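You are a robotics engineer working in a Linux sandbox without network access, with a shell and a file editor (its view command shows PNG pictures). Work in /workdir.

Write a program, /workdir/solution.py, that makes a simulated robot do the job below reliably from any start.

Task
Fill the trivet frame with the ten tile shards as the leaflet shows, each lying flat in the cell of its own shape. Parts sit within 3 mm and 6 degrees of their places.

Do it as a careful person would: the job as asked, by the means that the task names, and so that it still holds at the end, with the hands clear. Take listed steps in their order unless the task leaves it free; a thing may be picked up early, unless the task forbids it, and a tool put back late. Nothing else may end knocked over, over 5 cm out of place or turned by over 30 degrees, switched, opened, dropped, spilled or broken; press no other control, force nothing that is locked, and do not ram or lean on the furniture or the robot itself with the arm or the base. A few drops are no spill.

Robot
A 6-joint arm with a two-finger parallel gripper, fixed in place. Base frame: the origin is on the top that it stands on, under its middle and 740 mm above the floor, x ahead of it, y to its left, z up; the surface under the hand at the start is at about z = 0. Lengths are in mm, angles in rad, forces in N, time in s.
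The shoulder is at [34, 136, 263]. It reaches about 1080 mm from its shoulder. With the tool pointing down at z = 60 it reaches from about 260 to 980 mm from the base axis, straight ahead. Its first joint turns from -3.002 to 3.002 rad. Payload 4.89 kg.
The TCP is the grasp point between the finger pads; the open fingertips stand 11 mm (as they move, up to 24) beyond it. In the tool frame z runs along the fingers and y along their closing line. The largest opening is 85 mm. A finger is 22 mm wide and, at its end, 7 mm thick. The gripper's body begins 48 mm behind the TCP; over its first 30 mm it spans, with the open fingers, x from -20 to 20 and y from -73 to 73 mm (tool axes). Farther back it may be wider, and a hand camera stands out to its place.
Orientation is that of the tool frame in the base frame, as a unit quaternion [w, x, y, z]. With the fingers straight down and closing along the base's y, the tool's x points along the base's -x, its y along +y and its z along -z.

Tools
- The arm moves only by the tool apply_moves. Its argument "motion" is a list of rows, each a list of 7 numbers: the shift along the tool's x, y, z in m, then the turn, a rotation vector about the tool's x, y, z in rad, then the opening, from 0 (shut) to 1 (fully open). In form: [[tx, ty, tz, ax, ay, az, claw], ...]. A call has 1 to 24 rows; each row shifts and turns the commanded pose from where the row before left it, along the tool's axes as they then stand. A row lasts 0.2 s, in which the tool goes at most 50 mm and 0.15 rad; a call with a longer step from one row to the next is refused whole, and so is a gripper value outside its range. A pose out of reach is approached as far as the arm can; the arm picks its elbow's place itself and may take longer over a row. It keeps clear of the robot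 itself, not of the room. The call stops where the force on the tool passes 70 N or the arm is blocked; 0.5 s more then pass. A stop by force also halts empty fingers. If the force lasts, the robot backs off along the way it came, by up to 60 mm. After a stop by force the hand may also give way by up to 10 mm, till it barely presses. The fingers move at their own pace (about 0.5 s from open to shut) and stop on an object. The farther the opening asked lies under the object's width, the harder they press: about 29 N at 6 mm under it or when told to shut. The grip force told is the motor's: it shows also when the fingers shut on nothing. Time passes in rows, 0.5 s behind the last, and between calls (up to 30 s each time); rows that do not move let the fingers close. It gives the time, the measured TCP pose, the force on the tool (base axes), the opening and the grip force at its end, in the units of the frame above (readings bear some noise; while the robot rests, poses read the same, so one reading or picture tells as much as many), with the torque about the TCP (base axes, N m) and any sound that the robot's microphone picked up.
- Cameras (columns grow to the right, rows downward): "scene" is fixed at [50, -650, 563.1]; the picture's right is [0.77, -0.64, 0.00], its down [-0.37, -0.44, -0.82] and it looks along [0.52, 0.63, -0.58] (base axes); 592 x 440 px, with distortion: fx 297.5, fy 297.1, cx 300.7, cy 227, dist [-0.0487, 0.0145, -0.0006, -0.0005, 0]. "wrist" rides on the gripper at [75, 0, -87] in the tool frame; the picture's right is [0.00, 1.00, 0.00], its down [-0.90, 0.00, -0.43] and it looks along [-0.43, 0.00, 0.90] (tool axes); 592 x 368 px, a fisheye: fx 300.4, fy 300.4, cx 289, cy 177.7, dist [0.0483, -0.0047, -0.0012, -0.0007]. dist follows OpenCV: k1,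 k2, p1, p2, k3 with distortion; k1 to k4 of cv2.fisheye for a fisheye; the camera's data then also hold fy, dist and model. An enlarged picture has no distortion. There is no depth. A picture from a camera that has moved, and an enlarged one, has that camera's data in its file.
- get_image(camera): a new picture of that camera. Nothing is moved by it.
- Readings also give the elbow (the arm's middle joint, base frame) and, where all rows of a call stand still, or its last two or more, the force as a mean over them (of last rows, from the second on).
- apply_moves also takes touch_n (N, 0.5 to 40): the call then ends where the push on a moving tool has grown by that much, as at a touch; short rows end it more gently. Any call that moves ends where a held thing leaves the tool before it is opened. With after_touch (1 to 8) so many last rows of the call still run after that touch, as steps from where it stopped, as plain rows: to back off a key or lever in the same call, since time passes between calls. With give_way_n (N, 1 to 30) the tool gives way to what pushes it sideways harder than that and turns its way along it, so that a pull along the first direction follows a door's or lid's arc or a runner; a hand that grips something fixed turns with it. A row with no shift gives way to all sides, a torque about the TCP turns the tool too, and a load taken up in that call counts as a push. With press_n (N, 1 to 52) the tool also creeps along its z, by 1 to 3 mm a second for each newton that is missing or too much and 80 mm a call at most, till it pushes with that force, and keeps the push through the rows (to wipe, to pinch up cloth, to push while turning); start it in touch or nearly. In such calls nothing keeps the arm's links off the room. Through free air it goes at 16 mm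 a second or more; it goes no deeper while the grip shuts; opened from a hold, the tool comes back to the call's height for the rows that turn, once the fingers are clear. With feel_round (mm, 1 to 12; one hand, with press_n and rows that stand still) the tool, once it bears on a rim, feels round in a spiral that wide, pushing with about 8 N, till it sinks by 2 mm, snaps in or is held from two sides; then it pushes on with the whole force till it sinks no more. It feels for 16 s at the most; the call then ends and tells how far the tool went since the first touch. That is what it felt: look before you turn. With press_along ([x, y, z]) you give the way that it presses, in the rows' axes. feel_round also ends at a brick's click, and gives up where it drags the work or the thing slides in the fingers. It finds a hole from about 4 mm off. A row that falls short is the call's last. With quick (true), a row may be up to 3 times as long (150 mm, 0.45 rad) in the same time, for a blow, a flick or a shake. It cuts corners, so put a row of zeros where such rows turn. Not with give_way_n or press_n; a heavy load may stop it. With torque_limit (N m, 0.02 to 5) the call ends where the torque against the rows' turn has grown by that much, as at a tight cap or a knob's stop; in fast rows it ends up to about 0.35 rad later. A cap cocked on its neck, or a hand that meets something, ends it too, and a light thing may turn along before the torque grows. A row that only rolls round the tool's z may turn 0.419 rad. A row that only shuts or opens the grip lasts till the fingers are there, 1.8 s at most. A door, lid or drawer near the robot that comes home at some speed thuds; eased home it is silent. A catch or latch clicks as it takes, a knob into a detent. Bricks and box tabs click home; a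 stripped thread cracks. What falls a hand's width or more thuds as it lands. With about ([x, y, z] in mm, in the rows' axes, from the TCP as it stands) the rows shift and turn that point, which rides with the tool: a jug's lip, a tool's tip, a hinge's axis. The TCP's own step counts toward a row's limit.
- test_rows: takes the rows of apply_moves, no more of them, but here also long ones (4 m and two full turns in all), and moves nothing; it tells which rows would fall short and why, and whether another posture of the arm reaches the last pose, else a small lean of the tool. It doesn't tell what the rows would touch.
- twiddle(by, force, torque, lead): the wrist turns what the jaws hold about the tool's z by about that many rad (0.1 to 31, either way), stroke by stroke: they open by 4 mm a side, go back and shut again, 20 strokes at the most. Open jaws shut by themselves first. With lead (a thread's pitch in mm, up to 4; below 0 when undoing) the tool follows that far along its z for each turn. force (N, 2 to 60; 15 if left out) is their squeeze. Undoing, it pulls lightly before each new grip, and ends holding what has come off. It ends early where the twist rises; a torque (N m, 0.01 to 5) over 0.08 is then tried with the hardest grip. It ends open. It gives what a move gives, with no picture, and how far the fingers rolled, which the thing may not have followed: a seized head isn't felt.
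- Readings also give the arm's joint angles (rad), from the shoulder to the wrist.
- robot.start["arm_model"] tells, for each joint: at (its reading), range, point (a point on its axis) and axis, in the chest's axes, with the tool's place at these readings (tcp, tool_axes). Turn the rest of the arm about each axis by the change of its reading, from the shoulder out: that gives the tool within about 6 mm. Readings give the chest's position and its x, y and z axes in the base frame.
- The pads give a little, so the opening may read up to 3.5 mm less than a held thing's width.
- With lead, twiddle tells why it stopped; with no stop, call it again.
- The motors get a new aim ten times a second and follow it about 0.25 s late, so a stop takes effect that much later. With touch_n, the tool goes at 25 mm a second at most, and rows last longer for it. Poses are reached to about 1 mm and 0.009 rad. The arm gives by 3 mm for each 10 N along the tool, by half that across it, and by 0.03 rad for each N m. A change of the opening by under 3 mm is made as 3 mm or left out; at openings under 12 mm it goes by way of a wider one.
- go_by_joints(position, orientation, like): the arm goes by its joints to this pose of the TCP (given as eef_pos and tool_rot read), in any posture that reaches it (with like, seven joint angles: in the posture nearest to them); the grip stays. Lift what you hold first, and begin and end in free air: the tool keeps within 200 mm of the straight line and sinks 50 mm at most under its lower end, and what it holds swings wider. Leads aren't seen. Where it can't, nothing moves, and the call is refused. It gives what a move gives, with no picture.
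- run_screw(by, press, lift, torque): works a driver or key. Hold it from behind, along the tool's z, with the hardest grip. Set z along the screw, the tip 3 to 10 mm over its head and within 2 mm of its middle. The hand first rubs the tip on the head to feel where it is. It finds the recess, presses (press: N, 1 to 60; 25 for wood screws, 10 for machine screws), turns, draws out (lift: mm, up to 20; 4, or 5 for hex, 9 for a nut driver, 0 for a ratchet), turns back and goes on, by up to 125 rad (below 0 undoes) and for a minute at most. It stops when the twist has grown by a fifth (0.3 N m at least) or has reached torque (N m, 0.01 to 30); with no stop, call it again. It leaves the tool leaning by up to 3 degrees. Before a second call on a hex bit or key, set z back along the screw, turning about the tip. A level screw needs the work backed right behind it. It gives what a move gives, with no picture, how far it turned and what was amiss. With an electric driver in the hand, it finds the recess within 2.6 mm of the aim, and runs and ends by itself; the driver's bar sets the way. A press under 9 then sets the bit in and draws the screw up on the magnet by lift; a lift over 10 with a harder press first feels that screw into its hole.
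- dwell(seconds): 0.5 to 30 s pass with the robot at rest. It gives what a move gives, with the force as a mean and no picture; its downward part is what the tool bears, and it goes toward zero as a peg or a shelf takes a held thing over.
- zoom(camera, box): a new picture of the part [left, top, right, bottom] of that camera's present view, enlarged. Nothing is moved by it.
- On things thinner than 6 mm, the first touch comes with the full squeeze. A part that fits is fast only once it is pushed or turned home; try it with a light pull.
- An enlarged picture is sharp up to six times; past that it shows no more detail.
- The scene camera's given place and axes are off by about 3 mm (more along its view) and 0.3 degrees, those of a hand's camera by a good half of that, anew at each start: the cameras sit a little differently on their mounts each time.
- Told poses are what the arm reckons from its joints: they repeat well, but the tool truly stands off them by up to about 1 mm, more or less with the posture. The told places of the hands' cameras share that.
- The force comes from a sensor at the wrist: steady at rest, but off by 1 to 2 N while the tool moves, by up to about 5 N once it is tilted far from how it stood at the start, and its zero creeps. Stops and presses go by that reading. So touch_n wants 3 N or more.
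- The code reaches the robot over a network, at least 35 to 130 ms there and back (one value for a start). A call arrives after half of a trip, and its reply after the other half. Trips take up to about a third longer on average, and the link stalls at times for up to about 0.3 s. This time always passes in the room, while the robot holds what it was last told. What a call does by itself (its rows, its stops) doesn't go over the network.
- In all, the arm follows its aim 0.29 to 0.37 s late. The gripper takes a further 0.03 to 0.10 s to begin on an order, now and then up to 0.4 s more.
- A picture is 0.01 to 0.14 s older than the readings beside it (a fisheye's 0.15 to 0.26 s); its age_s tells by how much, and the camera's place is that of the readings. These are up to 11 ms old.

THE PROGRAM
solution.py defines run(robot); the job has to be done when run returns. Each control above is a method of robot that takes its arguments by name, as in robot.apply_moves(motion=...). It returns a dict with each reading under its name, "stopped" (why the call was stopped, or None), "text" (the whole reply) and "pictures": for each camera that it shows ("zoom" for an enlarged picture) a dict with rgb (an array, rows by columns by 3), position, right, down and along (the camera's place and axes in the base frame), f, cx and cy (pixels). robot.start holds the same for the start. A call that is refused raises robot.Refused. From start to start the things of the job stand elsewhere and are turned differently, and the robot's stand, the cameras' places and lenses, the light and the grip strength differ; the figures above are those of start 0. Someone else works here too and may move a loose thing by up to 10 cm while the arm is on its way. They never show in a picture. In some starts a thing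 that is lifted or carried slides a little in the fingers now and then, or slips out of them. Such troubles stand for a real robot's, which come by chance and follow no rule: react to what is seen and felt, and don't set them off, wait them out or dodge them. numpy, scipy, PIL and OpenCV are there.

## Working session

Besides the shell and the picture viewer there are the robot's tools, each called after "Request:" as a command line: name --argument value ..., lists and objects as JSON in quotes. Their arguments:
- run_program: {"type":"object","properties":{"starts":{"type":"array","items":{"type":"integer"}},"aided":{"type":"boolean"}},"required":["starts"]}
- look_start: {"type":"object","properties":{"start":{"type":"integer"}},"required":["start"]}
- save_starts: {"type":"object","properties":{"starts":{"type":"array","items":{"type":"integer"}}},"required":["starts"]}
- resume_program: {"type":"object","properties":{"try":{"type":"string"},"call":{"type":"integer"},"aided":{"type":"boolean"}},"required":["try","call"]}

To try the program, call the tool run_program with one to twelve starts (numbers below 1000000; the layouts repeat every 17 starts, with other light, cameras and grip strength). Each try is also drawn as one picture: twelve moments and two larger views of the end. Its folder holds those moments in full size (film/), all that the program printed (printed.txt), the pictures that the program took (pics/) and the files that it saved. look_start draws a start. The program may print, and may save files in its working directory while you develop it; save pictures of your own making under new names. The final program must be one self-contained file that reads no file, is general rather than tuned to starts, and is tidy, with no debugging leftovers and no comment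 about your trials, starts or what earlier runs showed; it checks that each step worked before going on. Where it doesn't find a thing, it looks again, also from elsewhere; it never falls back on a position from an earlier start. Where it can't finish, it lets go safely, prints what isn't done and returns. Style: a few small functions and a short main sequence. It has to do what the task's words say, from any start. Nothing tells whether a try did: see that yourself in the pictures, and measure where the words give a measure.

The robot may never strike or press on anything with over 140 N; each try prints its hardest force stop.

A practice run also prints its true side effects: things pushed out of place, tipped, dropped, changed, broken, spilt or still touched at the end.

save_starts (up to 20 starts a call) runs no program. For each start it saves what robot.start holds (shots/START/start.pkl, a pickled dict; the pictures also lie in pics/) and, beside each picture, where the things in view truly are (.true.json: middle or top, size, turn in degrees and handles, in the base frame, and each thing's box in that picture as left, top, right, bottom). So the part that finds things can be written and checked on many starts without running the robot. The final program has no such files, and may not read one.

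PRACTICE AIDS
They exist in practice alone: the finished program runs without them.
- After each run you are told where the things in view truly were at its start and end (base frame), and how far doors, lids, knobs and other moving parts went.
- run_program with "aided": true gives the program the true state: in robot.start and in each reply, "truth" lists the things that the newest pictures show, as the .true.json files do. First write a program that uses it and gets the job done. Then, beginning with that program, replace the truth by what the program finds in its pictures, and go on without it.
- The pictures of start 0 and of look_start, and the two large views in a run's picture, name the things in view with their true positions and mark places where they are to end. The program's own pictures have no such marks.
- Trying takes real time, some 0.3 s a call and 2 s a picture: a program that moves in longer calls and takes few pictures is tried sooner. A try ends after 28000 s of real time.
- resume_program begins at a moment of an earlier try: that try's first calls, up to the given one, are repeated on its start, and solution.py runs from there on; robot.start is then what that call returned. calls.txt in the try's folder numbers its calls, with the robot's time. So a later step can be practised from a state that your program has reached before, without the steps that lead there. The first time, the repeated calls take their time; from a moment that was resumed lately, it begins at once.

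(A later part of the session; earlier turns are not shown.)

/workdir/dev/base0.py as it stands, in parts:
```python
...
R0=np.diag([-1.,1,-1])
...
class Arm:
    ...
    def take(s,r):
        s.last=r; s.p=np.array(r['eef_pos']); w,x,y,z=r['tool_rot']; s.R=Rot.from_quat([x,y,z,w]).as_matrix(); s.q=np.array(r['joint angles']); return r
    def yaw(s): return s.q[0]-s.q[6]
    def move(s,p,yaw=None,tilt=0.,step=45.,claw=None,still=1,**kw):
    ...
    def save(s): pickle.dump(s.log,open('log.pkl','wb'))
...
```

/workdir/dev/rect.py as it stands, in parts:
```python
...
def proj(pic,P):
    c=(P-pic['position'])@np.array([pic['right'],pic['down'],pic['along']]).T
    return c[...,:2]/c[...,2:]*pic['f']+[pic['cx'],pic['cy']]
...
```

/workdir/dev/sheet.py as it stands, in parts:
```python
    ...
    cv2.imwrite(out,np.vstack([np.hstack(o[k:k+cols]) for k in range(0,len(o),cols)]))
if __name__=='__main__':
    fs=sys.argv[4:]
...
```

View /workdir/view/a.png

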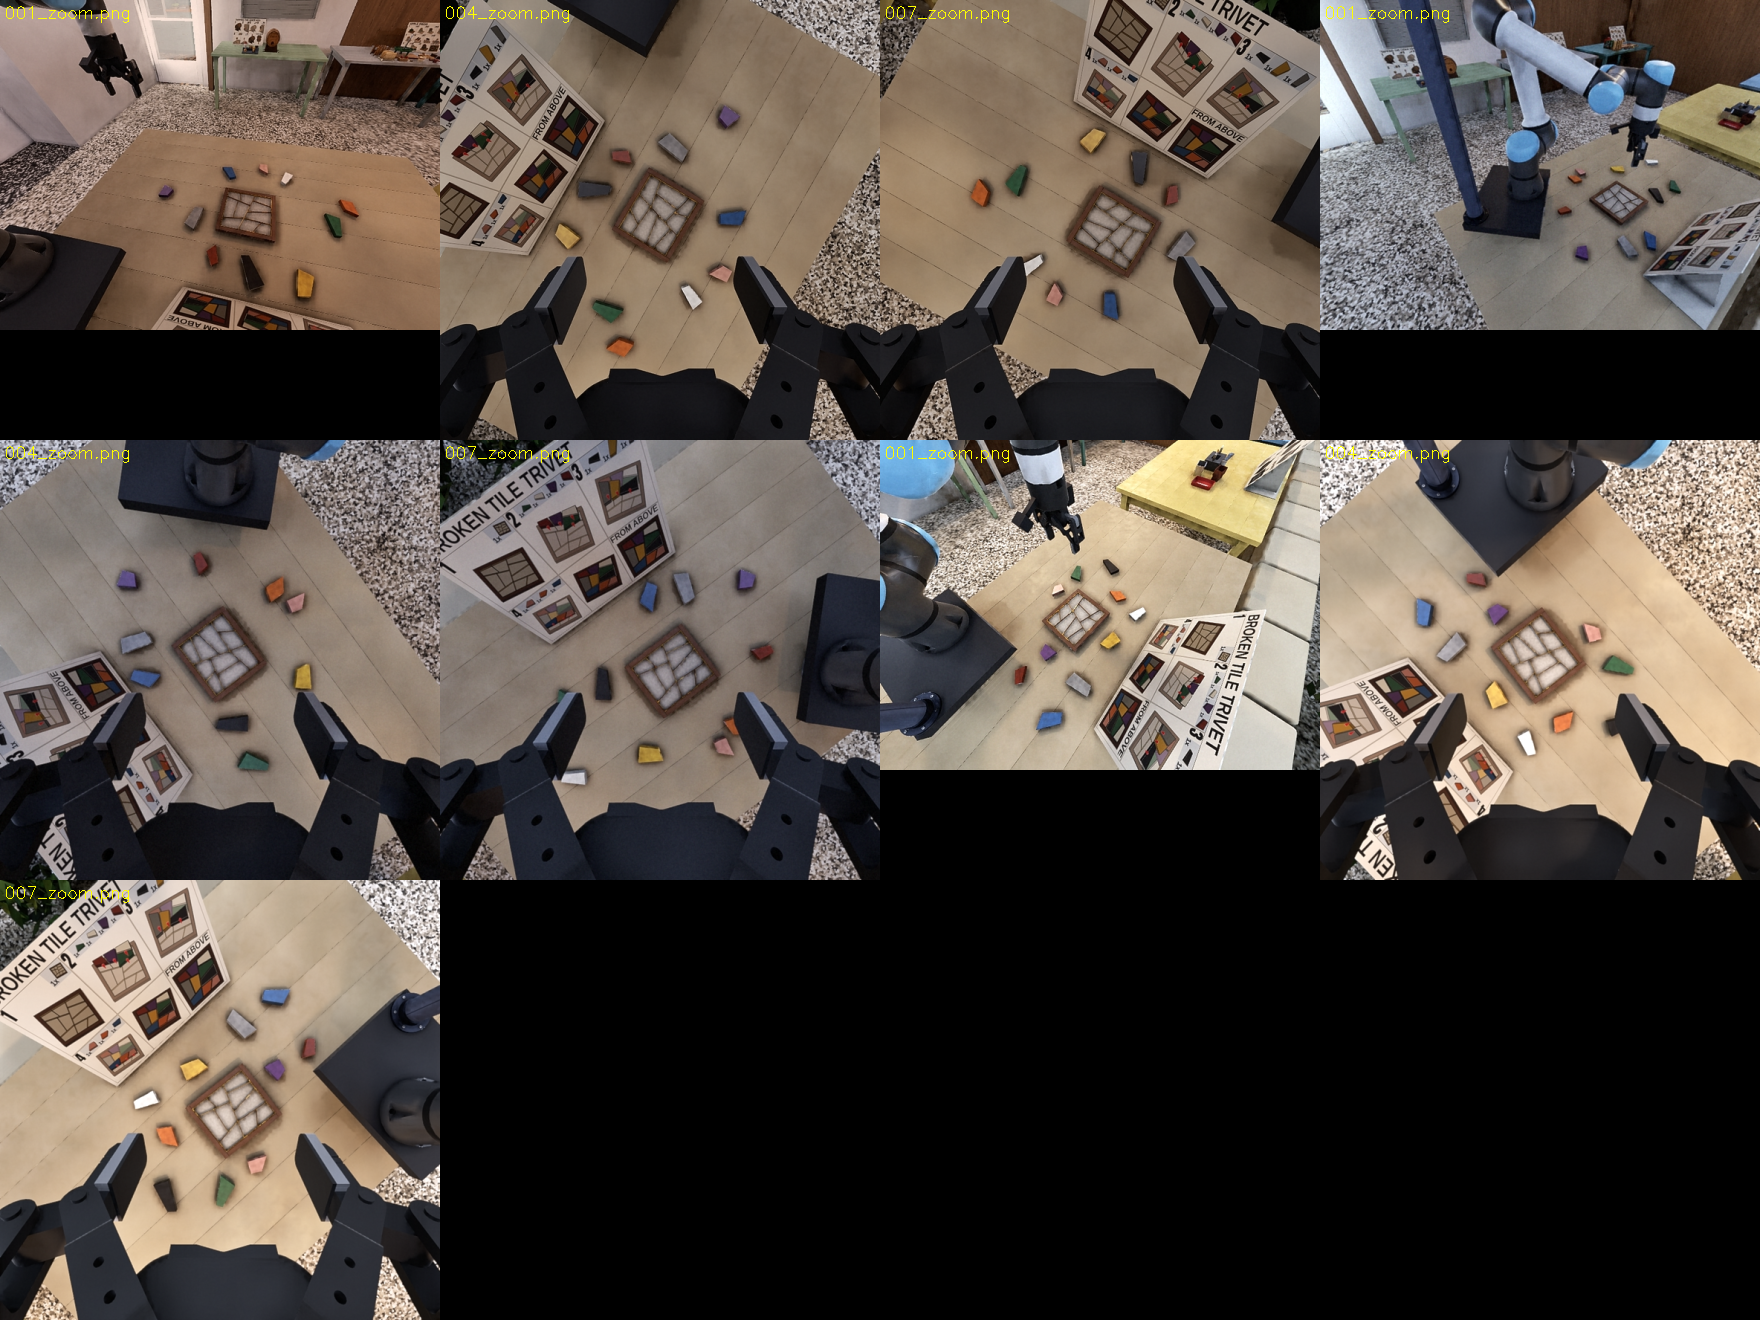

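```bash
cd /workdir; cat > dev/measure.py <<'EOF'
import pickle,cv2,numpy as np,sys
from scipy.optimize import least_squares
from scipy.spatial.transform import Rotation as Rot
from scipy.ndimage import map_coordinates
L=pickle.load(open('runs/003_start2/log.pkl','rb'))
L4=pickle.load(open('runs/004_start2/log.pkl','rb'))
def Rz(a): return Rot.from_rotvec([0,0,a]).as_matrix()
def cam(pic,he):
    A=np.array([pic['right'],pic['down'],pic['along']]).T
    return pic['position']+A@he[:3], A@Rot.from_rotvec(he[3:6]).as_matrix()
def proj(pic,he,P):
    o,A=cam(pic,he); c=(P-o)@A
    return c[...,:2]/c[...,2:]*pic['f']+[pic['cx'],pic['cy']]
def img(pic):
    if 'g' not in pic: pic['g']=cv2.GaussianBlur(pic['rgb'].astype(np.float32),(0,0),1.)
    return pic['g']
def samp(pic,u): 
    s=u.shape[:-1]; u=u.reshape(-1,2)
    return np.stack([map_coordinates(img(pic)[...,k],[u[:,1],u[:,0]],order=1,cval=np.nan) for k in range(3)],-1).reshape(*s,3)
def edge(pic,he,a,b,R,n=30):
    t=np.linspace(.1,.9,n)[:,None]; u=proj(pic,he,a+(b-a)*t); d=u[-1]-u[0]; d/=np.linalg.norm(d); nr=np.array([-d[1],d[0]])
    s=np.arange(-R,R+.01,.25)
    pr=np.mean([samp(pic,u[:,None]+s[:,None]*nr+k*d) for k in (-3,-1.5,0,1.5,3)],0)
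    g=np.linalg.norm(pr[:,4:]-pr[:,:-4],axis=-1); ok=np.isfinite(g).all(1); g=np.nan_to_num(g)
    k=g.argmax(1); ok&=(k>0)&(k<g.shape[1]-1)
    return t[ok],(u+s[2:-2][k][:,None]*nr)[ok],nr
fr=[l['pic'] for l in L if l['tag']=='frame']
def corners(x): 
    W,H=x[10:12]; return np.array([[W,H,0],[-W,H,0],[-W,-H,0],[W,-H,0]])@Rz(x[9]).T+x[6:9]
x=np.array([0,0,0,0,0,0,464,-294,22,np.radians(179),95.7,85.7])
for R in (12,6,3,2):
    obs=[]; C=corners(x)
    for p in fr:
        for i in range(4):
            a,b=C[i],C[(i+1)%4]; out=np.cross(b-a,[0,0,1])
            if out@(p['position']-a)<-500: obs.append((p,i,*edge(p,x,a,b,R)))
    def res(x):
        C=corners(x)
        return np.concatenate([((proj(p,x,C[i]+(C[(i+1)%4]-C[i])*t)-u)@nr) for p,i,t,u,nr in obs])
    r=least_squares(res,x,loss='cauchy',f_scale=.5,x_scale=[1,1,1,.003,.003,.003,1,1,1,.01,1,1]); x=r.x
    print(np.round(x,4),np.median(abs(r.fun)),r.fun.std())
print([round(float(np.median((proj(p,x,corners(x)[i]+(corners(x)[(i+1)%4]-corners(x)[i])*t)-u)@nr)),2) for p,i,t,u,nr in obs])
pickle.dump(x,open('dev/x.pkl','wb'))
def rect(pic,c,yaw,z,half,res):
    g=np.arange(-half,half+1e-6,res); X,Y=np.meshgrid(g,-g)
    P=np.stack([c[0]+np.cos(yaw)*X-np.sin(yaw)*Y,c[1]+np.sin(yaw)*X+np.cos(yaw)*Y,X*0+z],-1)
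    u=proj(pic,x,P).astype(np.float32)
    return cv2.remap(pic['rgb'].astype(np.float32),u[...,0],u[...,1],cv2.INTER_CUBIC,borderValue=[np.nan]*3)
if __name__=='__main__':
    ims=[rect(p,x[6:8],x[9],x[8],100,0.2) for p in fr+[l['pic'] for l in L4 if l['tag']=='close']]
    m=np.nanmedian(ims,0); np.save('dev/frame_med.npy',m)
    cv2.imwrite('view/a.png',np.clip(np.nan_to_num(m)[:,:,::-1]*1.3,0,255).astype(np.uint8))
    for n in 'red purple white green grey yellow black blue orange pink'.split():
        ls=[l for l in L if l['tag']==n]; t=[t for t in ls[0]['truth'] if t['name'].startswith(n)][0]
        im=rect(ls[0]['pic'],t['centre'],np.radians(t['yaw']),x[8]-5,50,0.2); im=np.nan_to_num(im).clip(0,255).astype(np.uint8)
        mask=np.full(im.shape[:2],2,np.uint8); w,h=np.array(t['size'][:2])*2.5+10
        X,Y=np.meshgrid(np.arange(501)-250,np.arange(501)-250); mask[(abs(X)>w)|(abs(Y)>h)]=0; mask[np.hypot(X,Y)<40]=1
        cv2.grabCut(im,mask,None,np.zeros((1,65)),np.zeros((1,65)),4,cv2.GC_INIT_WITH_MASK)
        c=max(cv2.findContours((mask&1),0,1)[0],key=cv2.contourArea)
        q=cv2.approxPolyN(c,4).reshape(4,2); q=(q-250)*[.2,-.2]
        if cv2.contourArea(q.astype(np.float32),True)<0: q=q[::-1]
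        def W(q,z): return np.c_[q,np.zeros(4)]@Rz(np.radians(t['yaw'])).T+[*t['centre'][:2],z]
        y=np.r_[q.ravel(),x[8]-5]
        for R in (5,3,2):
            C=W(y[:8].reshape(4,2),y[8]); ob=[]
            for l in ls:
                for i in range(4):
                    a,b=C[i],C[(i+1)%4]; out=np.cross(b-a,[0,0,1]); out/=np.linalg.norm(out)
                    if out@(l['pic']['position']-a)<0: ob.append((l['pic'],i,*edge(l['pic'],x,a,b,R)))
            def res(y):
                C=W(y[:8].reshape(4,2),y[8])
                return np.r_[np.concatenate([((proj(p,x,C[i]+(C[(i+1)%4]-C[i])*t_)-u)@nr) for p,i,t_,u,nr in ob]),(y[8]-x[8]+5)*50,(y[:8]-q.ravel())*.01]
            r=least_squares(res,y,loss='soft_l1',f_scale=.5); y=r.x
        q=y[:8].reshape(4,2); print(n,np.round(q,2).tolist(),np.round(np.ptp(q,axis=0),1),t['size'],np.round((q.max(0)+q.min(0))/2,1),round(y[8],2),round(r.fun.std(),2))
EOF
python3 dev/measure.py 2>&1 | grep -v Warn
```

```text
[-1.557000e-01  3.535000e-01  1.137000e+00 -4.000000e-03  2.300000e-03
 -1.400000e-03  4.639087e+02 -2.935549e+02  2.131600e+01  3.122200e+00
  9.535980e+01  8.535480e+01] 0.3609493092383771 2.260825037618965
[-2.683000e-01  3.255000e-01  1.171500e+00 -4.100000e-03  2.700000e-03
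 -1.800000e-03  4.639097e+02 -2.935543e+02  2.129050e+01  3.122600e+00
  9.535900e+01  8.535270e+01] 0.2824215696891071 0.8038906669933576
[-2.857000e-01  2.848000e-01  1.221700e+00 -4.300000e-03  2.700000e-03
 -2.000000e-03  4.639133e+02 -2.935522e+02  2.124630e+01  3.123000e+00
  9.536520e+01  8.535390e+01] 0.2779771202645522 0.6233718077316636
[-1.915000e-01  1.936000e-01  1.622300e+00 -4.500000e-03  2.500000e-03
 -2.100000e-03  4.639222e+02 -2.935475e+02  2.117530e+01  3.123100e+00
  9.526760e+01  8.526210e+01] 0.26309075610006016 0.48853039172864676
[-0.5, 0.04, -0.0, -0.02, 0.48, -0.45, 0.74, -0.03, 0.5, -0.0, 0.29, 0.27, 0.01, -0.02, 0.27, 0.31, -0.02, -0.5, -0.23, 0.01, -0.22, 0.01, 0.0, 0.06, 0.5, 0.24, -0.35, -0.25, -0.26, 0.01, -0.21, -0.24, -0.25, 0.08, 0.23, -0.01, 0.17, -0.5, 0.26]
red [[-24.37, 16.2], [-24.43, -4.02], [24.21, -16.43], [17.35, 16.09]] [48.6 32.6] [49.0, 33.0, 17.0] [-0.1 -0.1] 16.09 0.49
purple [[-25.19, 20.82], [-17.96, -13.05], [13.01, -20.99], [25.64, 20.87]] [50.8 41.9] [52.0, 42.0, 17.0] [ 0.2 -0.1] 16.17 0.42
white [[-25.27, 16.76], [-31.37, -3.35], [31.35, -16.6], [31.37, 16.69]] [62.7 33.4] [63.0, 33.0, 17.0] [-0.   0.1] 16.18 0.42
green [[-25.32, 21.53], [-38.29, -22.73], [39.03, -9.24], [38.95, 8.37]] [77.3 44.3] [78.0, 44.0, 17.0] [ 0.4 -0.6] 15.92 0.95
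grey [[-19.33, 41.49], [-19.41, -41.61], [11.49, -35.4], [19.35, 31.63]] [38.8 83.1] [39.0, 84.0, 17.0] [-0.  -0.1] 16.19 0.63
yellow [[-17.1, 32.52], [-23.53, -32.38], [9.51, -25.91], [23.92, 22.13]] [47.5 64.9] [48.0, 66.0, 17.0] [0.2 0.1] 16.18 0.52
black [[43.05, 21.31], [-35.58, 8.16], [-42.6, -14.93], [43.08, -20.53]] [85.7 41.8] [86.0, 42.0, 17.0] [0.2 0.4] 16.03 0.66
blue [[33.19, 19.24], [-34.02, 6.0], [-34.13, -20.47], [21.4, -20.39]] [67.3 39.7] [68.0, 40.0, 17.0] [-0.5 -0.6] 16.05 0.76
orange [[-20.74, 19.47], [-32.82, -21.21], [10.73, -21.16], [32.05, 15.88]] [64.9 40.7] [66.0, 39.0, 17.0] [-0.4 -0.9] 16.18 0.57
pink [[-4.72, 16.68], [-26.67, -17.41], [24.35, -17.02], [24.08, 15.93]] [51.  34.1] [52.0, 36.0, 17.0] [-1.2 -0.4] 16.18 0.5
```

View /workdir/view/a.png

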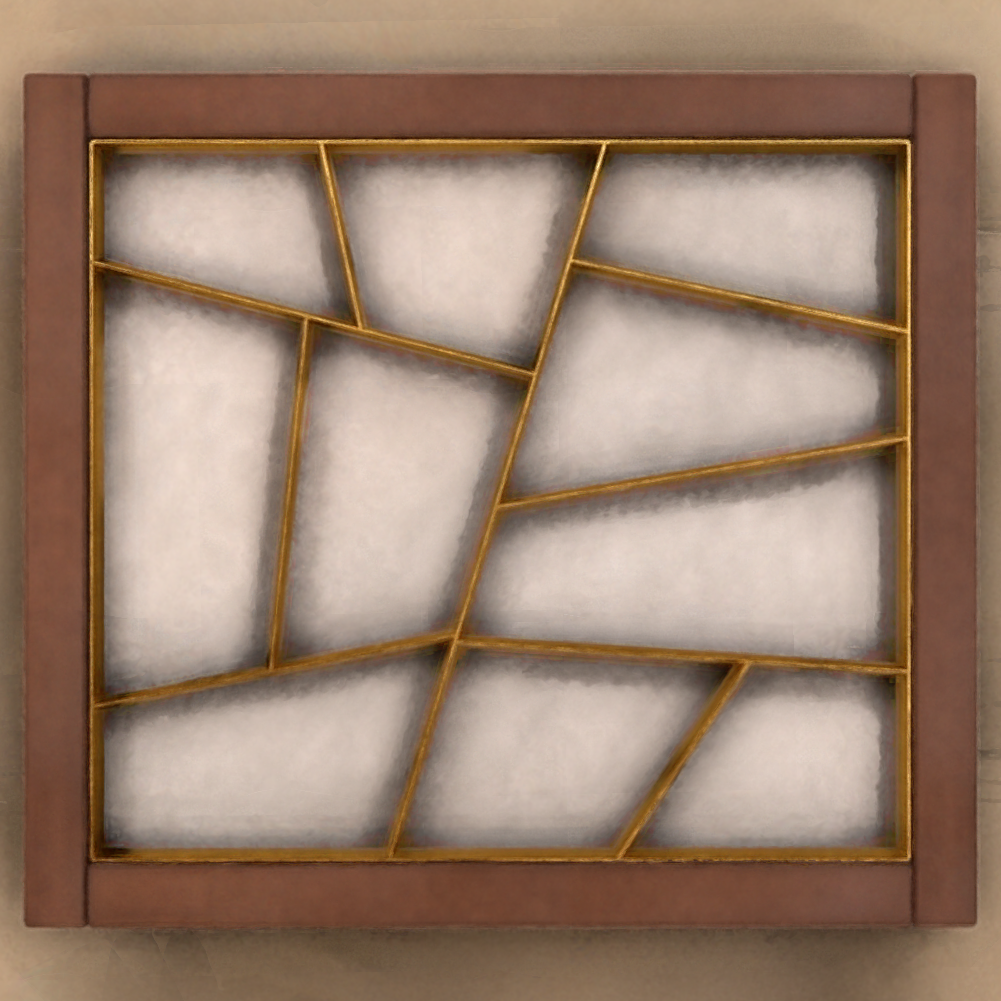

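```bash
cd /workdir; cat > dev/measure2.py <<'EOF'
import sys; sys.path.insert(0,'dev')
from measure import *
lines0=dict(main=[21,71.4,-21.8,-71.4],lu=[-81.4,47.6,7,24.8],rp=[-35.8,71.4,-27.8,34.2],gy=[-38.8,36.4,-45.4,-33.6],ll=[-81.4,-41.2,-8.6,-26.4],
 wg=[14.2,47.8,81.6,33.6],gb=[-.6,-1.6,81.6,12.4],rl=[-8.8,-28,81.6,-34.4],op=[49.4,-32.2,24,-71.4],N=[-81.6,71.6,81.6,71.6],S=[-81.6,-71.6,81.6,-71.6],W=[-81.6,-71.6,-81.6,71.6],E=[81.6,-71.6,81.6,71.6])
cells=dict(red='W lu rp N',purple='rp lu main N',white='main wg E N',green='main gb E wg',grey='W ll gy lu',yellow='gy ll main lu',black='main rl E gb',blue='W S main ll',orange='main S op rl',pink='op S E rl')
K=list(lines0); N=list(cells)
def lines(v):
    o={}
    for i,k in enumerate(K):
        a,b=np.array(lines0[k]).reshape(2,2); d=(b-a)/np.linalg.norm(b-a); n=np.array([-d[1],d[0]])
        a=a+n*v[2*i]; b=b+n*v[2*i+1]; d=(b-a)/np.linalg.norm(b-a); n=np.array([-d[1],d[0]]); o[k]=(n,n@a)
    return o
def poly(ls,name,g):
    l=[ls[k] for k in cells[name].split()]
    def cut(l): return np.array([np.linalg.solve([l[i-1][0],l[i][0]],[l[i-1][1],l[i][1]]) for i in range(4)])
    c=cut(l).mean(0); return cut([(n,d+g*np.sign(n@c-d)) for n,d in l])
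T={t['name'].split()[0]:t for t in L[0]['truth']}
y=np.r_[np.zeros(26),2.2,0,np.zeros(40)]
ctr={n:(lambda q:(q.max(0)+q.min(0))/2)(poly(lines(y),n,2.2)) for n in N}
def world(y,n,ls):
    p=y[28+4*N.index(n):][:4]; q=poly(ls,n,y[26])-ctr[n]
    return np.c_[q,np.zeros(4)]@Rz(np.radians(T[n]['yaw'])+p[2]/50).T+[T[n]['centre'][0]+p[0],T[n]['centre'][1]+p[1],x[8]-5+y[27]+p[3]]
for R in (9,5,3,2.5):
    ob=[]; ls=lines(y)
    for n in N:
        C=world(y,n,ls)
        for l in L:
            if l['tag']!=n: continue
            for i in range(4):
                a,b=C[i],C[(i+1)%4]; out=np.cross(b-a,[0,0,1]); out/=np.linalg.norm(out)
                if out@(l['pic']['position']-a)<0: ob.append((n,l['pic'],i,*edge(l['pic'],x,a,b,R,14)))
    def res(y):
        ls=lines(y); Cs={n:world(y,n,ls) for n in N}
        return np.r_[np.concatenate([((proj(p,x,Cs[n][i]+(Cs[n][(i+1)%4]-Cs[n][i])*t_)-u)@nr) for n,p,i,t_,u,nr in ob]),y[:18]*3,y[18:26]*30,y[31::4]*5]
    r=least_squares(res,y,loss='soft_l1',f_scale=.5,max_nfev=15); y=r.x
    print(r.fun.std(),np.median(abs(r.fun)))
np.set_printoptions(precision=2,suppress=True,linewidth=150)
print(y[:28]); print(y[28:].reshape(-1,4))
ls=lines(y)
for n in N: q=poly(ls,n,y[26]); print(f"    '{n}':",[tuple(map(float,v)) for v in np.round(q,1)],np.ptp(q,axis=0),T[n]['size'][:2])
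for n in N: print(n,np.round(poly(ls,n,0),1).tolist())
# base plate and leaflet from the survey pictures
def sheet(s):
    Ls=pickle.load(open(f'runs/006_start{s}/log.pkl','rb')); return Ls
d=pickle.load(open('shots/0/start.pkl','rb'))
import json
p=json.load(open('runs/002_start0/pics/001_zoom.json')); p={k:np.array(v) for k,v in p.items()}
def ray(p,u): return p['along']+p['right']*(u[0]-p['cx'])/p['f']+p['down']*(u[1]-p['cy'])/p['f']
for u,z in (((45/1.5,30/1.5),265),((841/1.5,65/1.5),265),((4/1.5,587/1.5),2),((778/1.5,648/1.5),2)):
    r=ray(p,u); P=p['position']+r*(z-p['position'][2])/r[2]; print(Rz(np.radians(50))@(P-[835,104,0]))
EOF
python3 dev/measure2.py 2>&1 | tail -42
python3 -c "
import cv2,numpy as np
a=cv2.imread('runs/006_start16/pics/001_zoom.png')[100:400,130:400]; b=cv2.imread('runs/006_start16/pics/004_zoom.png')[:200,100:420]; c=cv2.imread('runs/006_start28/pics/007_zoom.png')[100:420,400:]
f=lambda i:cv2.resize(np.clip(i*1.8,0,255).astype(np.uint8),None,fx=2,fy=2,interpolation=cv2.INTER_CUBIC)
o=np.zeros((640,1564,3),np.uint8); o[:600,:540]=f(a); o[:400,540:1180]=f(b); o[:,1180:]=f(c//2); cv2.imwrite('view/a.png',o)"
```

```text
  9.526760e+01  8.526210e+01] 0.26309075610006016 0.48853039172864676
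[-0.5, 0.04, -0.0, -0.02, 0.48, -0.45, 0.74, -0.03, 0.5, -0.0, 0.29, 0.27, 0.01, -0.02, 0.27, 0.31, -0.02, -0.5, -0.23, 0.01, -0.22, 0.01, 0.0, 0.06, 0.5, 0.24, -0.35, -0.25, -0.26, 0.01, -0.21, -0.24, -0.25, 0.08, 0.23, -0.01, 0.17, -0.5, 0.26]
1.0006565979415887 0.4288194775419051
0.9704116523038132 0.4530145102262382
0.8139759430216494 0.39435853829376744
0.6719425720437104 0.3276412641631498
[-0.1  -0.2  -0.25  0.    0.23  0.05  0.22 -0.66  0.26 -0.27 -0.31 -0.28 -0.25 -0.43 -1.12 -0.58  0.33  0.19  0.    0.01 -0.    0.   -0.   -0.
  0.   -0.    2.25 -0.06]
[[ 0.11  0.1  -0.13 -0.23]
 [ 0.16 -0.15 -0.   -0.01]
 [ 0.17  0.14 -0.04  0.04]
 [-0.24 -0.32  0.3  -0.15]
 [ 0.04 -0.17 -0.12  0.42]
 [-0.49 -0.14  0.09  0.16]
 [-0.26 -1.02 -0.02 -0.22]
 [-0.03 -0.52  0.08 -0.39]
 [ 0.75 -0.56  0.    0.49]
 [-1.28 -0.55  0.31  0.06]]
    'red': [(-79.4, 69.4), (-79.4, 49.1), (-30.6, 36.7), (-37.4, 69.4)] [48.79 32.66] [49.0, 33.0]
    'purple': [(-32.8, 69.4), (-25.7, 35.5), (5.4, 27.5), (17.9, 69.4)] [50.79 41.83] [52.0, 42.0]
    'white': [(22.6, 69.4), (16.6, 49.3), (79.4, 36.1), (79.4, 69.4)] [62.76 33.28] [63.0, 33.0]
    'green': [(15.3, 45.0), (2.1, 0.9), (79.4, 13.9), (79.4, 31.5)] [77.3  44.09] [78.0, 44.0]
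    'grey': [(-79.4, 44.5), (-79.4, -38.2), (-48.2, -32.1), (-41.0, 34.7)] [38.34 82.75] [39.0, 84.0]
    'yellow': [(-36.6, 33.6), (-43.6, -31.2), (-10.3, -24.7), (4.1, 23.2)] [47.63 64.84] [48.0, 66.0]
    'black': [(0.6, -3.9), (-6.3, -27.0), (79.4, -32.6), (79.4, 9.3)] [85.68 41.9 ] [86.0, 42.0]
    'blue': [(-79.4, -42.8), (-79.4, -69.4), (-23.7, -69.4), (-11.8, -29.6)] [67.56 39.77] [68.0, 40.0]
    'orange': [(-7.7, -31.4), (-19.0, -69.4), (22.9, -69.4), (45.4, -34.9)] [64.42 37.91] [66.0, 39.0]
    'pink': [(50.5, -35.2), (28.2, -69.4), (79.4, -69.4), (79.4, -37.1)] [51.1  34.14] [52.0, 36.0]
red [[-81.6, 71.6], [-81.6, 47.4], [-27.6, 33.6], [-35.6, 71.6]]
purple [[-35.6, 71.6], [-27.6, 33.6], [6.9, 24.8], [21.0, 71.6]]
white [[21.0, 71.6], [13.7, 47.6], [81.6, 33.3], [81.6, 71.6]]
green [[13.7, 47.6], [-1.1, -1.9], [81.6, 12.0], [81.6, 33.3]]
grey [[-81.6, 47.4], [-81.6, -41.0], [-46.1, -34.0], [-38.6, 36.4]]
yellow [[-38.6, 36.4], [-46.1, -34.0], [-8.6, -26.7], [6.9, 24.8]]
black [[-1.1, -1.9], [-9.3, -29.1], [81.6, -35.0], [81.6, 12.0]]
blue [[-81.6, -41.0], [-81.6, -71.6], [-22.1, -71.6], [-8.6, -26.7]]
orange [[-9.3, -29.1], [-22.1, -71.6], [24.1, -71.6], [49.3, -32.9]]
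pink [[49.3, -32.9], [24.1, -71.6], [81.6, -71.6], [81.6, -35.0]]
[-216.83   80.54  265.  ]
[212.59  86.09 265.  ]
[-212.7   -80.32    2.  ]
[214.72 -72.59   2.  ]
```

View /workdir/view/a.png

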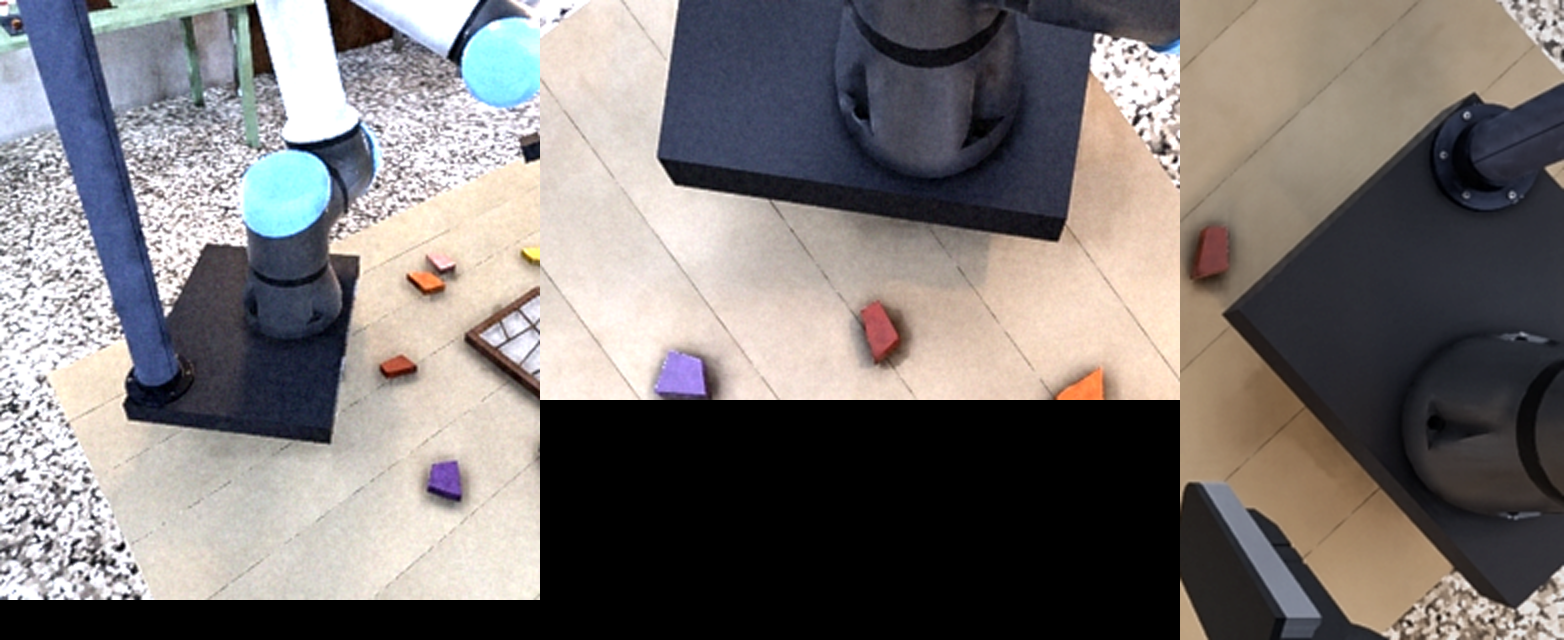

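```bash
cd /workdir; cat > dev/measure3.py <<'EOF'
import sys,io,contextlib; sys.path.insert(0,'dev')
with contextlib.redirect_stdout(io.StringIO()):
    from measure import *
src=open('dev/measure2.py').read(); exec(src[src.index('lines0='):src.index('T={t')])
np.set_printoptions(precision=2,suppress=True,linewidth=150)
T={t['name'].split()[0]:t for t in L[0]['truth']}
ls=lines(np.zeros(26)); vis=[]
for n in N:
    q0=poly(ls,n,2.2); c=(q0.max(0)+q0.min(0))/2; V=[l['pic'] for l in L if l['tag']==n]
    def pol(y):
        l=[]
        for i in range(4):
            a,b=q0[i],q0[(i+1)%4]; d=(b-a)/np.linalg.norm(b-a); nn=np.array([d[1],-d[0]]); a=a+nn*y[2*i]; b=b+nn*y[2*i+1]
            d=(b-a)/np.linalg.norm(b-a); nn=np.array([d[1],-d[0]]); l.append((nn,nn@a))
        return np.array([np.linalg.solve([l[i-1][0],l[i][0]],[l[i-1][1],l[i][1]]) for i in range(4)])
    def W(y,k): return np.c_[pol(y)-c,np.zeros(4)]@Rz(np.radians(T[n]['yaw'])+y[8]/50).T+[T[n]['centre'][0]+y[9+2*k],T[n]['centre'][1]+y[10+2*k],x[8]-5+.2]
    y=np.zeros(15)
    for R in (14,9,5,3,3):
        ob=[]
        for k,p in enumerate(V):
            C=W(y,k)
            for i in range(4):
                a,b=C[i],C[(i+1)%4]; out=np.cross(b-a,[0,0,1]); out/=np.linalg.norm(out)
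                if out@(p['position']-a)<0: ob.append((k,p,i,*edge(p,x,a,b,R,24)))
        def res(y):
            Cs=[W(y,k) for k in range(3)]
            return np.r_[np.concatenate([((proj(p,x,Cs[k][i]+(Cs[k][(i+1)%4]-Cs[k][i])*t_)-u)@nr) for k,p,i,t_,u,nr in ob]),y[:8]*(5 if R>5 else .5),(y[9:].reshape(3,2)-y[9:].reshape(3,2).mean(0)).ravel()*1.]
        r=least_squares(res,y,loss='soft_l1',f_scale=.5); y=r.x
    print(n,y[:8],round(y[8]/50*57.3,1),np.ptp(pol(y),axis=0),T[n]['size'][:2],round(r.fun.std(),2),y[9:])
    for k,p in enumerate(V[:2]):
        im=p['rgb'][:,:,::-1].copy(); cv2.polylines(im,[np.int32(proj(p,x,W(y,k))*16)],True,(0,255,0),1,cv2.LINE_AA,4); vis.append(im)
# plate corners
def load(f):
    import json; return {k:np.array(v) for k,v in json.load(open(f)).items()}
def ray(p,u): r=p['along']+p['right']*(u[0]-p['cx'])/p['f']+p['down']*(u[1]-p['cy'])/p['f']; return r/np.linalg.norm(r)
A=load('runs/006_start16/pics/001_zoom.json'); B=load('runs/006_start16/pics/004_zoom.json')
def tri(ua,ub):
    ra,rb=ray(A,np.array(ua)/2+[130,100]),ray(B,(np.array(ub)-[540,0])/2+[100,0])
    t=np.linalg.lstsq(np.c_[ra,-rb],B['position']-A['position'],rcond=None)[0]; return A['position']+ra*t[0],B['position']+rb*t[1]
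print(tri((331,425),(658,158))); print(tri((329,443),(676,184))); print(tri((359,256),(1066,218)))
for u in ((124,402),(206,245),(158,383)):
    r=ray(A,np.array(u)/2+[130,100]); print(A['position']+r*(100-A['position'][2])/r[2])
EOF
python3 dev/measure3.py
```

```text
red [-0.11 -0.01  0.06 -0.36 -0.21  0.02 -0.25  0.01] 0.2 [48.47 32.2 ] [49.0, 33.0] 0.47 [ 0.05  0.02 -0.2   0.34 -0.49  0.27]
purple [-0.11 -0.13  0.03  0.03 -0.12 -0.11 -0.02 -0.04] 0.1 [50.98 41.93] [52.0, 42.0] 0.68 [-0.   -0.04 -0.01 -0.29  0.24  0.05]
white [0.01 0.04 0.06 0.04 0.03 0.04 0.04 0.04] -0.1 [62.75 33.18] [63.0, 33.0] 0.13 [ 0.09  0.01 -0.13  0.25 -0.09  0.11]
green [ 0.08  0.01 -0.01  0.08  0.03  0.03  0.06 -0.02] 0.3 [77.21 44.16] [78.0, 44.0] 0.24 [-0.48 -0.21 -0.75 -0.14 -0.77  0.23]
grey [ 0.07 -0.46 -0.11 -0.18 -0.62  0.32  0.02 -0.35] -0.5 [38.64 82.81] [39.0, 84.0] 0.54 [ 0.17 -0.3   0.38 -0.46  0.01 -0.31]
yellow [-0.09  0.11 -0.04  0.06  0.05 -0.04  0.16 -0.13] -0.1 [47.34 64.8 ] [48.0, 66.0] 0.29 [-0.24 -0.08 -0.29  0.09 -0.67  0.12]
black [-0.02  0.01  0.3  -0.03  0.    0.05 -0.04  0.32] 0.1 [85.45 41.77] [86.0, 42.0] 0.2 [-0.12 -0.37 -0.3  -0.44 -0.45 -0.19]
blue [-0.38 -0.34  0.07 -0.01 -0.38 -0.42 -0.28  0.11] -0.0 [67.05 39.86] [68.0, 40.0] 0.7 [-0.11 -0.58 -0.26 -0.31 -0.43 -0.04]
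orange [ 0.11  0.1  -0.    0.   -0.04  0.29  0.23 -0.15] -0.3 [65.05 38.94] [66.0, 39.0] 0.45 [-0.1  -0.06  0.28  0.04  0.05  0.72]
pink [-0.26 -0.04 -0.18  0.05 -0.25  0.    0.46 -0.44] 0.7 [51.32 34.6 ] [52.0, 36.0] 0.55 [-1.08 -1.07 -1.23 -0.43 -1.11 -0.33]
(array([ 148.59, -213.68,  101.22]), array([ 152.13, -215.17,   99.77]))
(array([ 145.85, -215.15,   64.4 ]), array([ 148.84, -216.41,   63.24]))
(array([145.23, 131.06,  97.9 ]), array([147.23, 130.09,  96.46]))
[-122.37 -214.47  100.  ]
[-121.44  122.8   100.  ]
[ -90.41 -178.72  100.  ]
```

```bash
cd /workdir
cat dev/base0.py > solution.py; cat >> solution.py <<'EOF'
import re
def run(robot):
    a=Arm(robot)
    a.move([450,-250,200],-0.6)
    def test(P,dy,tilt=0,z=36):
        r=np.hypot(P[0]-60,P[1]); h=np.arctan2(P[1],P[0]-60); q1=h-np.arcsin(min(1,134/r))
        rr=np.clip(r,450,800); mid=np.array([60+rr*np.cos(h),rr*np.sin(h),160])
        u=np.array([-np.sin(q1),np.cos(q1),0]); Rt=Rot.from_rotvec(u*tilt).as_matrix()
        y0=a.yaw(); y1=q1+dy
        W=[((a.p+mid)/2,Rz((y0+y1)/2)@R0),(mid,Rz(y1)@R0),(np.array([*P,z+50]),Rt@Rz(y1)@R0),(np.array([*P,z]),Rt@Rz(y1)@R0)]
        rows=[]; pp,RR=a.p,a.R
        for pi,Ri in W: rows.append([float(v) for v in [*(RR.T@(pi-pp)/1000),*Rot.from_matrix(RR.T@Ri).as_rotvec(),.6]]); pp,RR=pi,Ri
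        return robot.test_rows(motion=rows)['text']
    def sweep():
        for P in ((39,-273),(95,-258),(230,-27),(242,-146),(305,-105),(267,-163),(149,-257),(63,-420),(78,-427),(112,-280),(267,185),(448,-891),(863,-490)):
            for dy in (0,1.57,-1.57,2.9):
                print(P,dy,test(P,dy))
    sweep()
    q=a.q.copy(); like=[q[0],0.3,0,1.9,-0.9,-1.57,0]
    r=a.take(robot.go_by_joints(position=[450,-250,250],orientation=[0,float(np.sin(1.2)),float(np.cos(1.2)),0],like=[float(v) for v in like])); print(r['text'])
EOF
```

```text
(no output)
```

Request:
run_program --starts '[2]'

```text
start 2: the program ran to its end; ended at 9 s after 54 calls; force stops 0; side effects: none; picture: runs/007_start2/film.png
truly, at the start (base frame, mm): trivet frame middle [464.0, -294.0, 11.0], turned 179.0 degrees; red tile shard middle [389.0, -137.0, 9.0], turned -177.0 degrees; purple tile shard middle [581.0, -488.0, 9.0], turned -19.0 degrees; white tile shard middle [644.0, -235.0, 9.0], turned -25.0 degrees; green tile shard middle [803.0, -312.0, 9.0], turned -106.0 degrees; grey tile shard middle [377.0, -472.0, 9.0], turned 110.0 degrees; yellow tile shard middle [511.0, -133.0, 9.0], turned 173.0 degrees; black tile shard middle [650.0, -333.0, 9.0], turned -167.0 degrees; blue tile shard middle [257.0, -307.0, 9.0], turned 24.0 degrees; orange tile shard middle [754.0, -459.0, 9.0], turned -108.0 degrees; pink tile shard middle [112.0, -280.0, 9.0], turned 32.0 degrees
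truly, at the end (base frame, mm): trivet frame middle [464.0, -294.0, 11.0], turned 179.0 degrees; red tile shard middle [389.0, -137.0, 9.0], turned -177.0 degrees; purple tile shard middle [581.0, -488.0, 9.0], turned -19.0 degrees; white tile shard middle [644.0, -235.0, 9.0], turned -25.0 degrees; green tile shard middle [803.0, -312.0, 9.0], turned -106.0 degrees; grey tile shard middle [377.0, -472.0, 9.0], turned 110.0 degrees; yellow tile shard middle [511.0, -133.0, 9.0], turned 173.0 degrees; black tile shard middle [650.0, -333.0, 9.0], turned -167.0 degrees; blue tile shard middle [257.0, -307.0, 9.0], turned 24.0 degrees; orange tile shard middle [754.0, -459.0, 9.0], turned -108.0 degrees; pink tile shard middle [112.0, -280.0, 9.0], turned 32.0 degrees; leaflet middle [501.0, -653.0, 133.0], turned -179.0 degrees
e arm would meet the robot's body; short by 21.0 mm and 0.0 rad; no clear posture reaches the last pose from here; it does with the tool turned by [0.262, 0.0, 0.0] rad about the base axes)
(448, -891) 0 would fall short: row 3, 4 (row 3: joint 3 at its end (1 is at the shoulder); short by 54.0 mm and 0.0 rad; no clear posture reaches the last pose from here; it does with the tool turned by [-0.506, -0.14, 0.0] rad about the base axes)
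(448, -891) 1.57 would fall short: row 3, 4 (row 3: joint 3 at its end (1 is at the shoulder); short by 54.0 mm and 0.0 rad; no clear posture reaches the last pose from here; it does with the tool turned by [-0.506, -0.14, 0.0] rad about the base axes)
(448, -891) -1.57 would fall short: row 3, 4 (row 3: joint 3 at its end (1 is at the shoulder); short by 54.0 mm and 0.0 rad; no clear posture reaches the last pose from here; it does with the tool turned by [-0.506, -0.14, 0.0] rad about the base axes)
(448, -891) 2.9 would fall short: row 3, 4 (row 3: joint 3 at its end (1 is at the shoulder); short by 54.0 mm and 0.0 rad; no clear posture reaches the last pose from here)
(863, -490) 0 would fall short: row 3, 4 (row 3: joint 3 at its end (1 is at the shoulder); short by 18.0 mm and 0.0 rad; no clear posture reaches the last pose from here; it does with the tool turned by [0.052, -0.524, 0.0] rad about the base axes)
(863, -490) 1.57 would fall short: row 3, 4 (row 3: joint 3 at its end (1 is at the shoulder); short by 18.0 mm and 0.0 rad; no clear posture reaches the last pose from here; it does with the tool turned by [-0.332, -0.401, 0.0] rad about the base axes)
(863, -490) -1.57 would fall short: row 3, 4 (row 3: joint 3 at its end (1 is at the shoulder); short by 18.0 mm and 0.0 rad; no clear posture reaches the last pose from here; it does with the tool turned by [0.052, -0.524, 0.0] rad about the base axes)
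(863, -490) 2.9 would fall short: row 3, 4 (row 3: joint 3 at its end (1 is at the shoulder); short by 18.0 mm and 0.0 rad; no clear posture reaches the last pose from here; it does with the tool turned by [-0.07, -0.524, 0.0] rad about the base axes)
clock: 8.9
eef_pos: [449.2, -249.8, 249.1]
tool_rot: [0.002, 0.932, 0.362, 0.003]
contact_force: [-0.2, -0.5, 0.0]
torque: [0.05, -0.03, 0.01]
opening: 85.3
grasp_force: 0.1
joint angles: [-0.867, 0.442, 0.0, 1.538, -1.157, -1.566, -1.607]
elbow: [183.0, -134.1, 647.0]
chest position: [-0.1, 0.1, 263.0]
chest axes: [[1.0, 0.0, 0.0], [0.0, 1.0, 0.0], [0.0, 0.0, 1.0]]
```

```bash
cd /workdir; d=$(ls -d runs/*/ | tail -1); sed 's/would fall short: //; s/(1 is at the shoulder)//g; s/ reaches the last pose//; s/row \([0-9]\): /r\1:/g' $d/printed.txt | awk '{k=$0; sub(/^\([^)]*\) [-0-9.]* /,"",k); if(k!=p) print; p=k}' | cut -c1-330 | head -60
```

```text
move [ 450. -250.  200.] -0.6 -> [ 450.2 -250.   199.6] -0.602 [-0.3, 0.1, -0.4] 85.3 0.0 1.9
(39, -273) 0 row 3, 4 (r3:the arm would meet the robot's body; short by 175.0 mm and 0.0 rad; no clear posture from here; it does with the tool turned by [0.297, 0.436, 0.0] rad about the base axes)
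(39, -273) 1.57 row 3, 4 (r3:the arm would meet the robot's body; short by 175.0 mm and 0.0 rad; no clear posture from here; it does with the tool turned by [0.506, 0.105, 0.0] rad about the base axes)
(39, -273) 2.9 row 3, 4 (r3:the arm would meet the robot's body; short by 175.0 mm and 0.0 rad; no clear posture from here; it does with the tool turned by [0.384, 0.349, 0.0] rad about the base axes)
(95, -258) 0 row 3, 4 (r3:the arm would meet the robot's body; short by 9.0 mm and 0.0 rad; no clear posture from here; it does with the tool turned by [0.105, 0.244, 0.0] rad about the base axes)
(95, -258) 1.57 row 3, 4 (r3:the arm would meet the robot's body; short by 15.0 mm and 0.0 rad; no clear posture from here)
(95, -258) 2.9 row 3, 4 (r3:the arm would meet the robot's body; short by 9.0 mm and 0.0 rad; no clear posture from here; it does with the tool turned by [0.314, 0.419, 0.0] rad about the base axes)
(230, -27) 0 row 3, 4 (r3:the arm would meet the robot's body; short by 91.0 mm and 0.0 rad; no clear posture from here; it does with the tool turned by [0.14, 0.506, 0.0] rad about the base axes)
(230, -27) 1.57 row 3, 4 (r3:the arm would meet the robot's body; short by 91.0 mm and 0.0 rad; no clear posture from here; it does with the tool turned by [-0.122, 0.227, 0.0] rad about the base axes)
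(230, -27) -1.57 row 3, 4 (r3:the arm would meet the robot's body; short by 91.0 mm and 0.0 rad; no clear posture from here; it does with the tool turned by [0.227, 0.14, 0.0] rad about the base axes)
(230, -27) 2.9 row 3, 4 (r3:the arm would meet the robot's body; short by 91.0 mm and 0.0 rad; no clear posture from here; it does with the tool turned by [-0.227, 0.122, 0.0] rad about the base axes)
(242, -146) 0 row 3, 4 (r3:the arm would meet the robot's body; short by 34.0 mm and 0.0 rad; no clear posture from here; it does with the tool turned by [0.122, 0.227, 0.0] rad about the base axes)
(242, -146) 1.57 row 3, 4 (r3:the arm would meet the robot's body; short by 34.0 mm and 0.0 rad; another posture of the arm)
(305, -105) 0 row 3, 4 (r3:the arm would meet the robot's body; short by 3.0 mm and 0.0 rad; no clear posture from here; it does with the tool turned by [-0.157, 0.209, 0.0] rad about the base axes)
(305, -105) 1.57 row 3, 4 (r3:the arm would meet the robot's body; short by 3.0 mm and 0.0 rad; no clear posture from here; it does with the tool turned by [-0.209, -0.157, 0.0] rad about the base axes)
(305, -105) -1.57 row 3, 4 (r3:the arm would meet the robot's body; short by 3.0 mm and 0.0 rad; no clear posture from here; it does with the tool turned by [0.209, 0.157, 0.0] rad about the base axes)
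(305, -105) 2.9 row 3, 4 (r3:the arm would meet the robot's body; short by 3.0 mm and 0.0 rad; no clear posture from here; it does with the tool turned by [0.105, -0.244, 0.0] rad about the base axes)
(267, -163) 0 row 3, 4 (r3:the arm would meet the robot's body; short by 6.0 mm and 0.0 rad; no clear posture from here; it does with the tool turned by [-0.087, 0.244, 0.0] rad about the base axes)
(267, -163) 1.57 row 3, 4 (r3:the arm would meet the robot's body; short by 6.0 mm and 0.0 rad; no clear posture from here; it does with the tool turned by [-0.244, -0.087, 0.0] rad about the base axes)
(267, -163) -1.57 row 3, 4 (r3:the arm would meet the robot's body; short by 6.0 mm and 0.0 rad; no clear posture from here; it does with the tool turned by [0.244, 0.087, 0.0] rad about the base axes)
(267, -163) 2.9 row 3, 4 (r3:the arm would meet the robot's body; short by 6.0 mm and 0.0 rad; no clear posture from here; it does with the tool turned by [0.035, -0.262, 0.0] rad about the base axes)
(149, -257) 0 row 4 (r4:the arm would meet the robot's body; short by 38.0 mm and 0.0 rad; no clear posture from here; it does with the tool turned by [0.052, 0.262, 0.0] rad about the base axes)
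(149, -257) 1.57 row 3, 4 (r3:the arm would meet the robot's body; short by 12.0 mm and 0.0 rad; no clear posture from here; it does with the tool turned by [0.052, 0.262, 0.0] rad about the base axes)
(149, -257) -1.57 row 3, 4 (r3:the arm would meet the robot's body; short by 12.0 mm and 0.0 rad; no clear posture from here; it does with the tool turned by [0.087, 0.524, 0.0] rad about the base axes)
(149, -257) 2.9 row 4 (r4:the arm would meet the robot's body; short by 38.0 mm and 0.0 rad; no clear posture from here; it does with the tool turned by [0.105, 0.244, 0.0] rad about the base axes)
(63, -420) 0 every row is in reach
(112, -280) 1.57 row 4 (r4:the arm would meet the robot's body; short by 35.0 mm and 0.0 rad; no clear posture from here; it does with the tool turned by [0.471, 0.244, 0.0] rad about the base axes)
(112, -280) -1.57 row 4 (r4:the arm would meet the robot's body; short by 35.0 mm and 0.0 rad; no clear posture from here; it does with the tool turned by [0.506, -0.157, 0.0] rad about the base axes)
(112, -280) 2.9 every row is in reach
(267, 185) 0 row 4 (r4:the arm would meet the robot's body; short by 21.0 mm and 0.0 rad; no clear posture from here; it does with the tool turned by [-0.262, -0.052, 0.0] rad about the base axes)
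(267, 185) 1.57 row 4 (r4:the arm would meet the robot's body; short by 21.0 mm and 0.0 rad; no clear posture from here; it does with the tool turned by [0.052, -0.262, 0.0] rad about the base axes)
(267, 185) -1.57 row 4 (r4:the arm would meet the robot's body; short by 21.0 mm and 0.0 rad; no clear posture from here; it does with the tool turned by [-0.052, 0.262, 0.0] rad about the base axes)
(267, 185) 2.9 row 4 (r4:the arm would meet the robot's body; short by 21.0 mm and 0.0 rad; no clear posture from here; it does with the tool turned by [0.262, 0.0, 0.0] rad about the base axes)
(448, -891) 0 row 3, 4 (r3:joint 3 at its end ; short by 54.0 mm and 0.0 rad; no clear posture from here; it does with the tool turned by [-0.506, -0.14, 0.0] rad about the base axes)
(448, -891) 2.9 row 3, 4 (r3:joint 3 at its end ; short by 54.0 mm and 0.0 rad; no clear posture from here)
(863, -490) 0 row 3, 4 (r3:joint 3 at its end ; short by 18.0 mm and 0.0 rad; no clear posture from here; it does with the tool turned by [0.052, -0.524, 0.0] rad about the base axes)
(863, -490) 1.57 row 3, 4 (r3:joint 3 at its end ; short by 18.0 mm and 0.0 rad; no clear posture from here; it does with the tool turned by [-0.332, -0.401, 0.0] rad about the base axes)
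(863, -490) -1.57 row 3, 4 (r3:joint 3 at its end ; short by 18.0 mm and 0.0 rad; no clear posture from here; it does with the tool turned by [0.052, -0.524, 0.0] rad about the base axes)
(863, -490) 2.9 row 3, 4 (r3:joint 3 at its end ; short by 18.0 mm and 0.0 rad; no clear posture from here; it does with the tool turned by [-0.07, -0.524, 0.0] rad about the base axes)
clock: 8.9
eef_pos: [449.2, -249.8, 249.1]
tool_rot: [0.002, 0.932, 0.362, 0.003]
contact_force: [-0.2, -0.5, 0.0]
torque: [0.05, -0.03, 0.01]
opening: 85.3
grasp_force: 0.1
joint angles: [-0.867, 0.442, 0.0, 1.538, -1.157, -1.566, -1.607]
elbow: [183.0, -134.1, 647.0]
chest position: [-0.1, 0.1, 263.0]
chest axes: [[1.0, 0.0, 0.0], [0.0, 1.0, 0.0], [0.0, 0.0, 1.0]]
```

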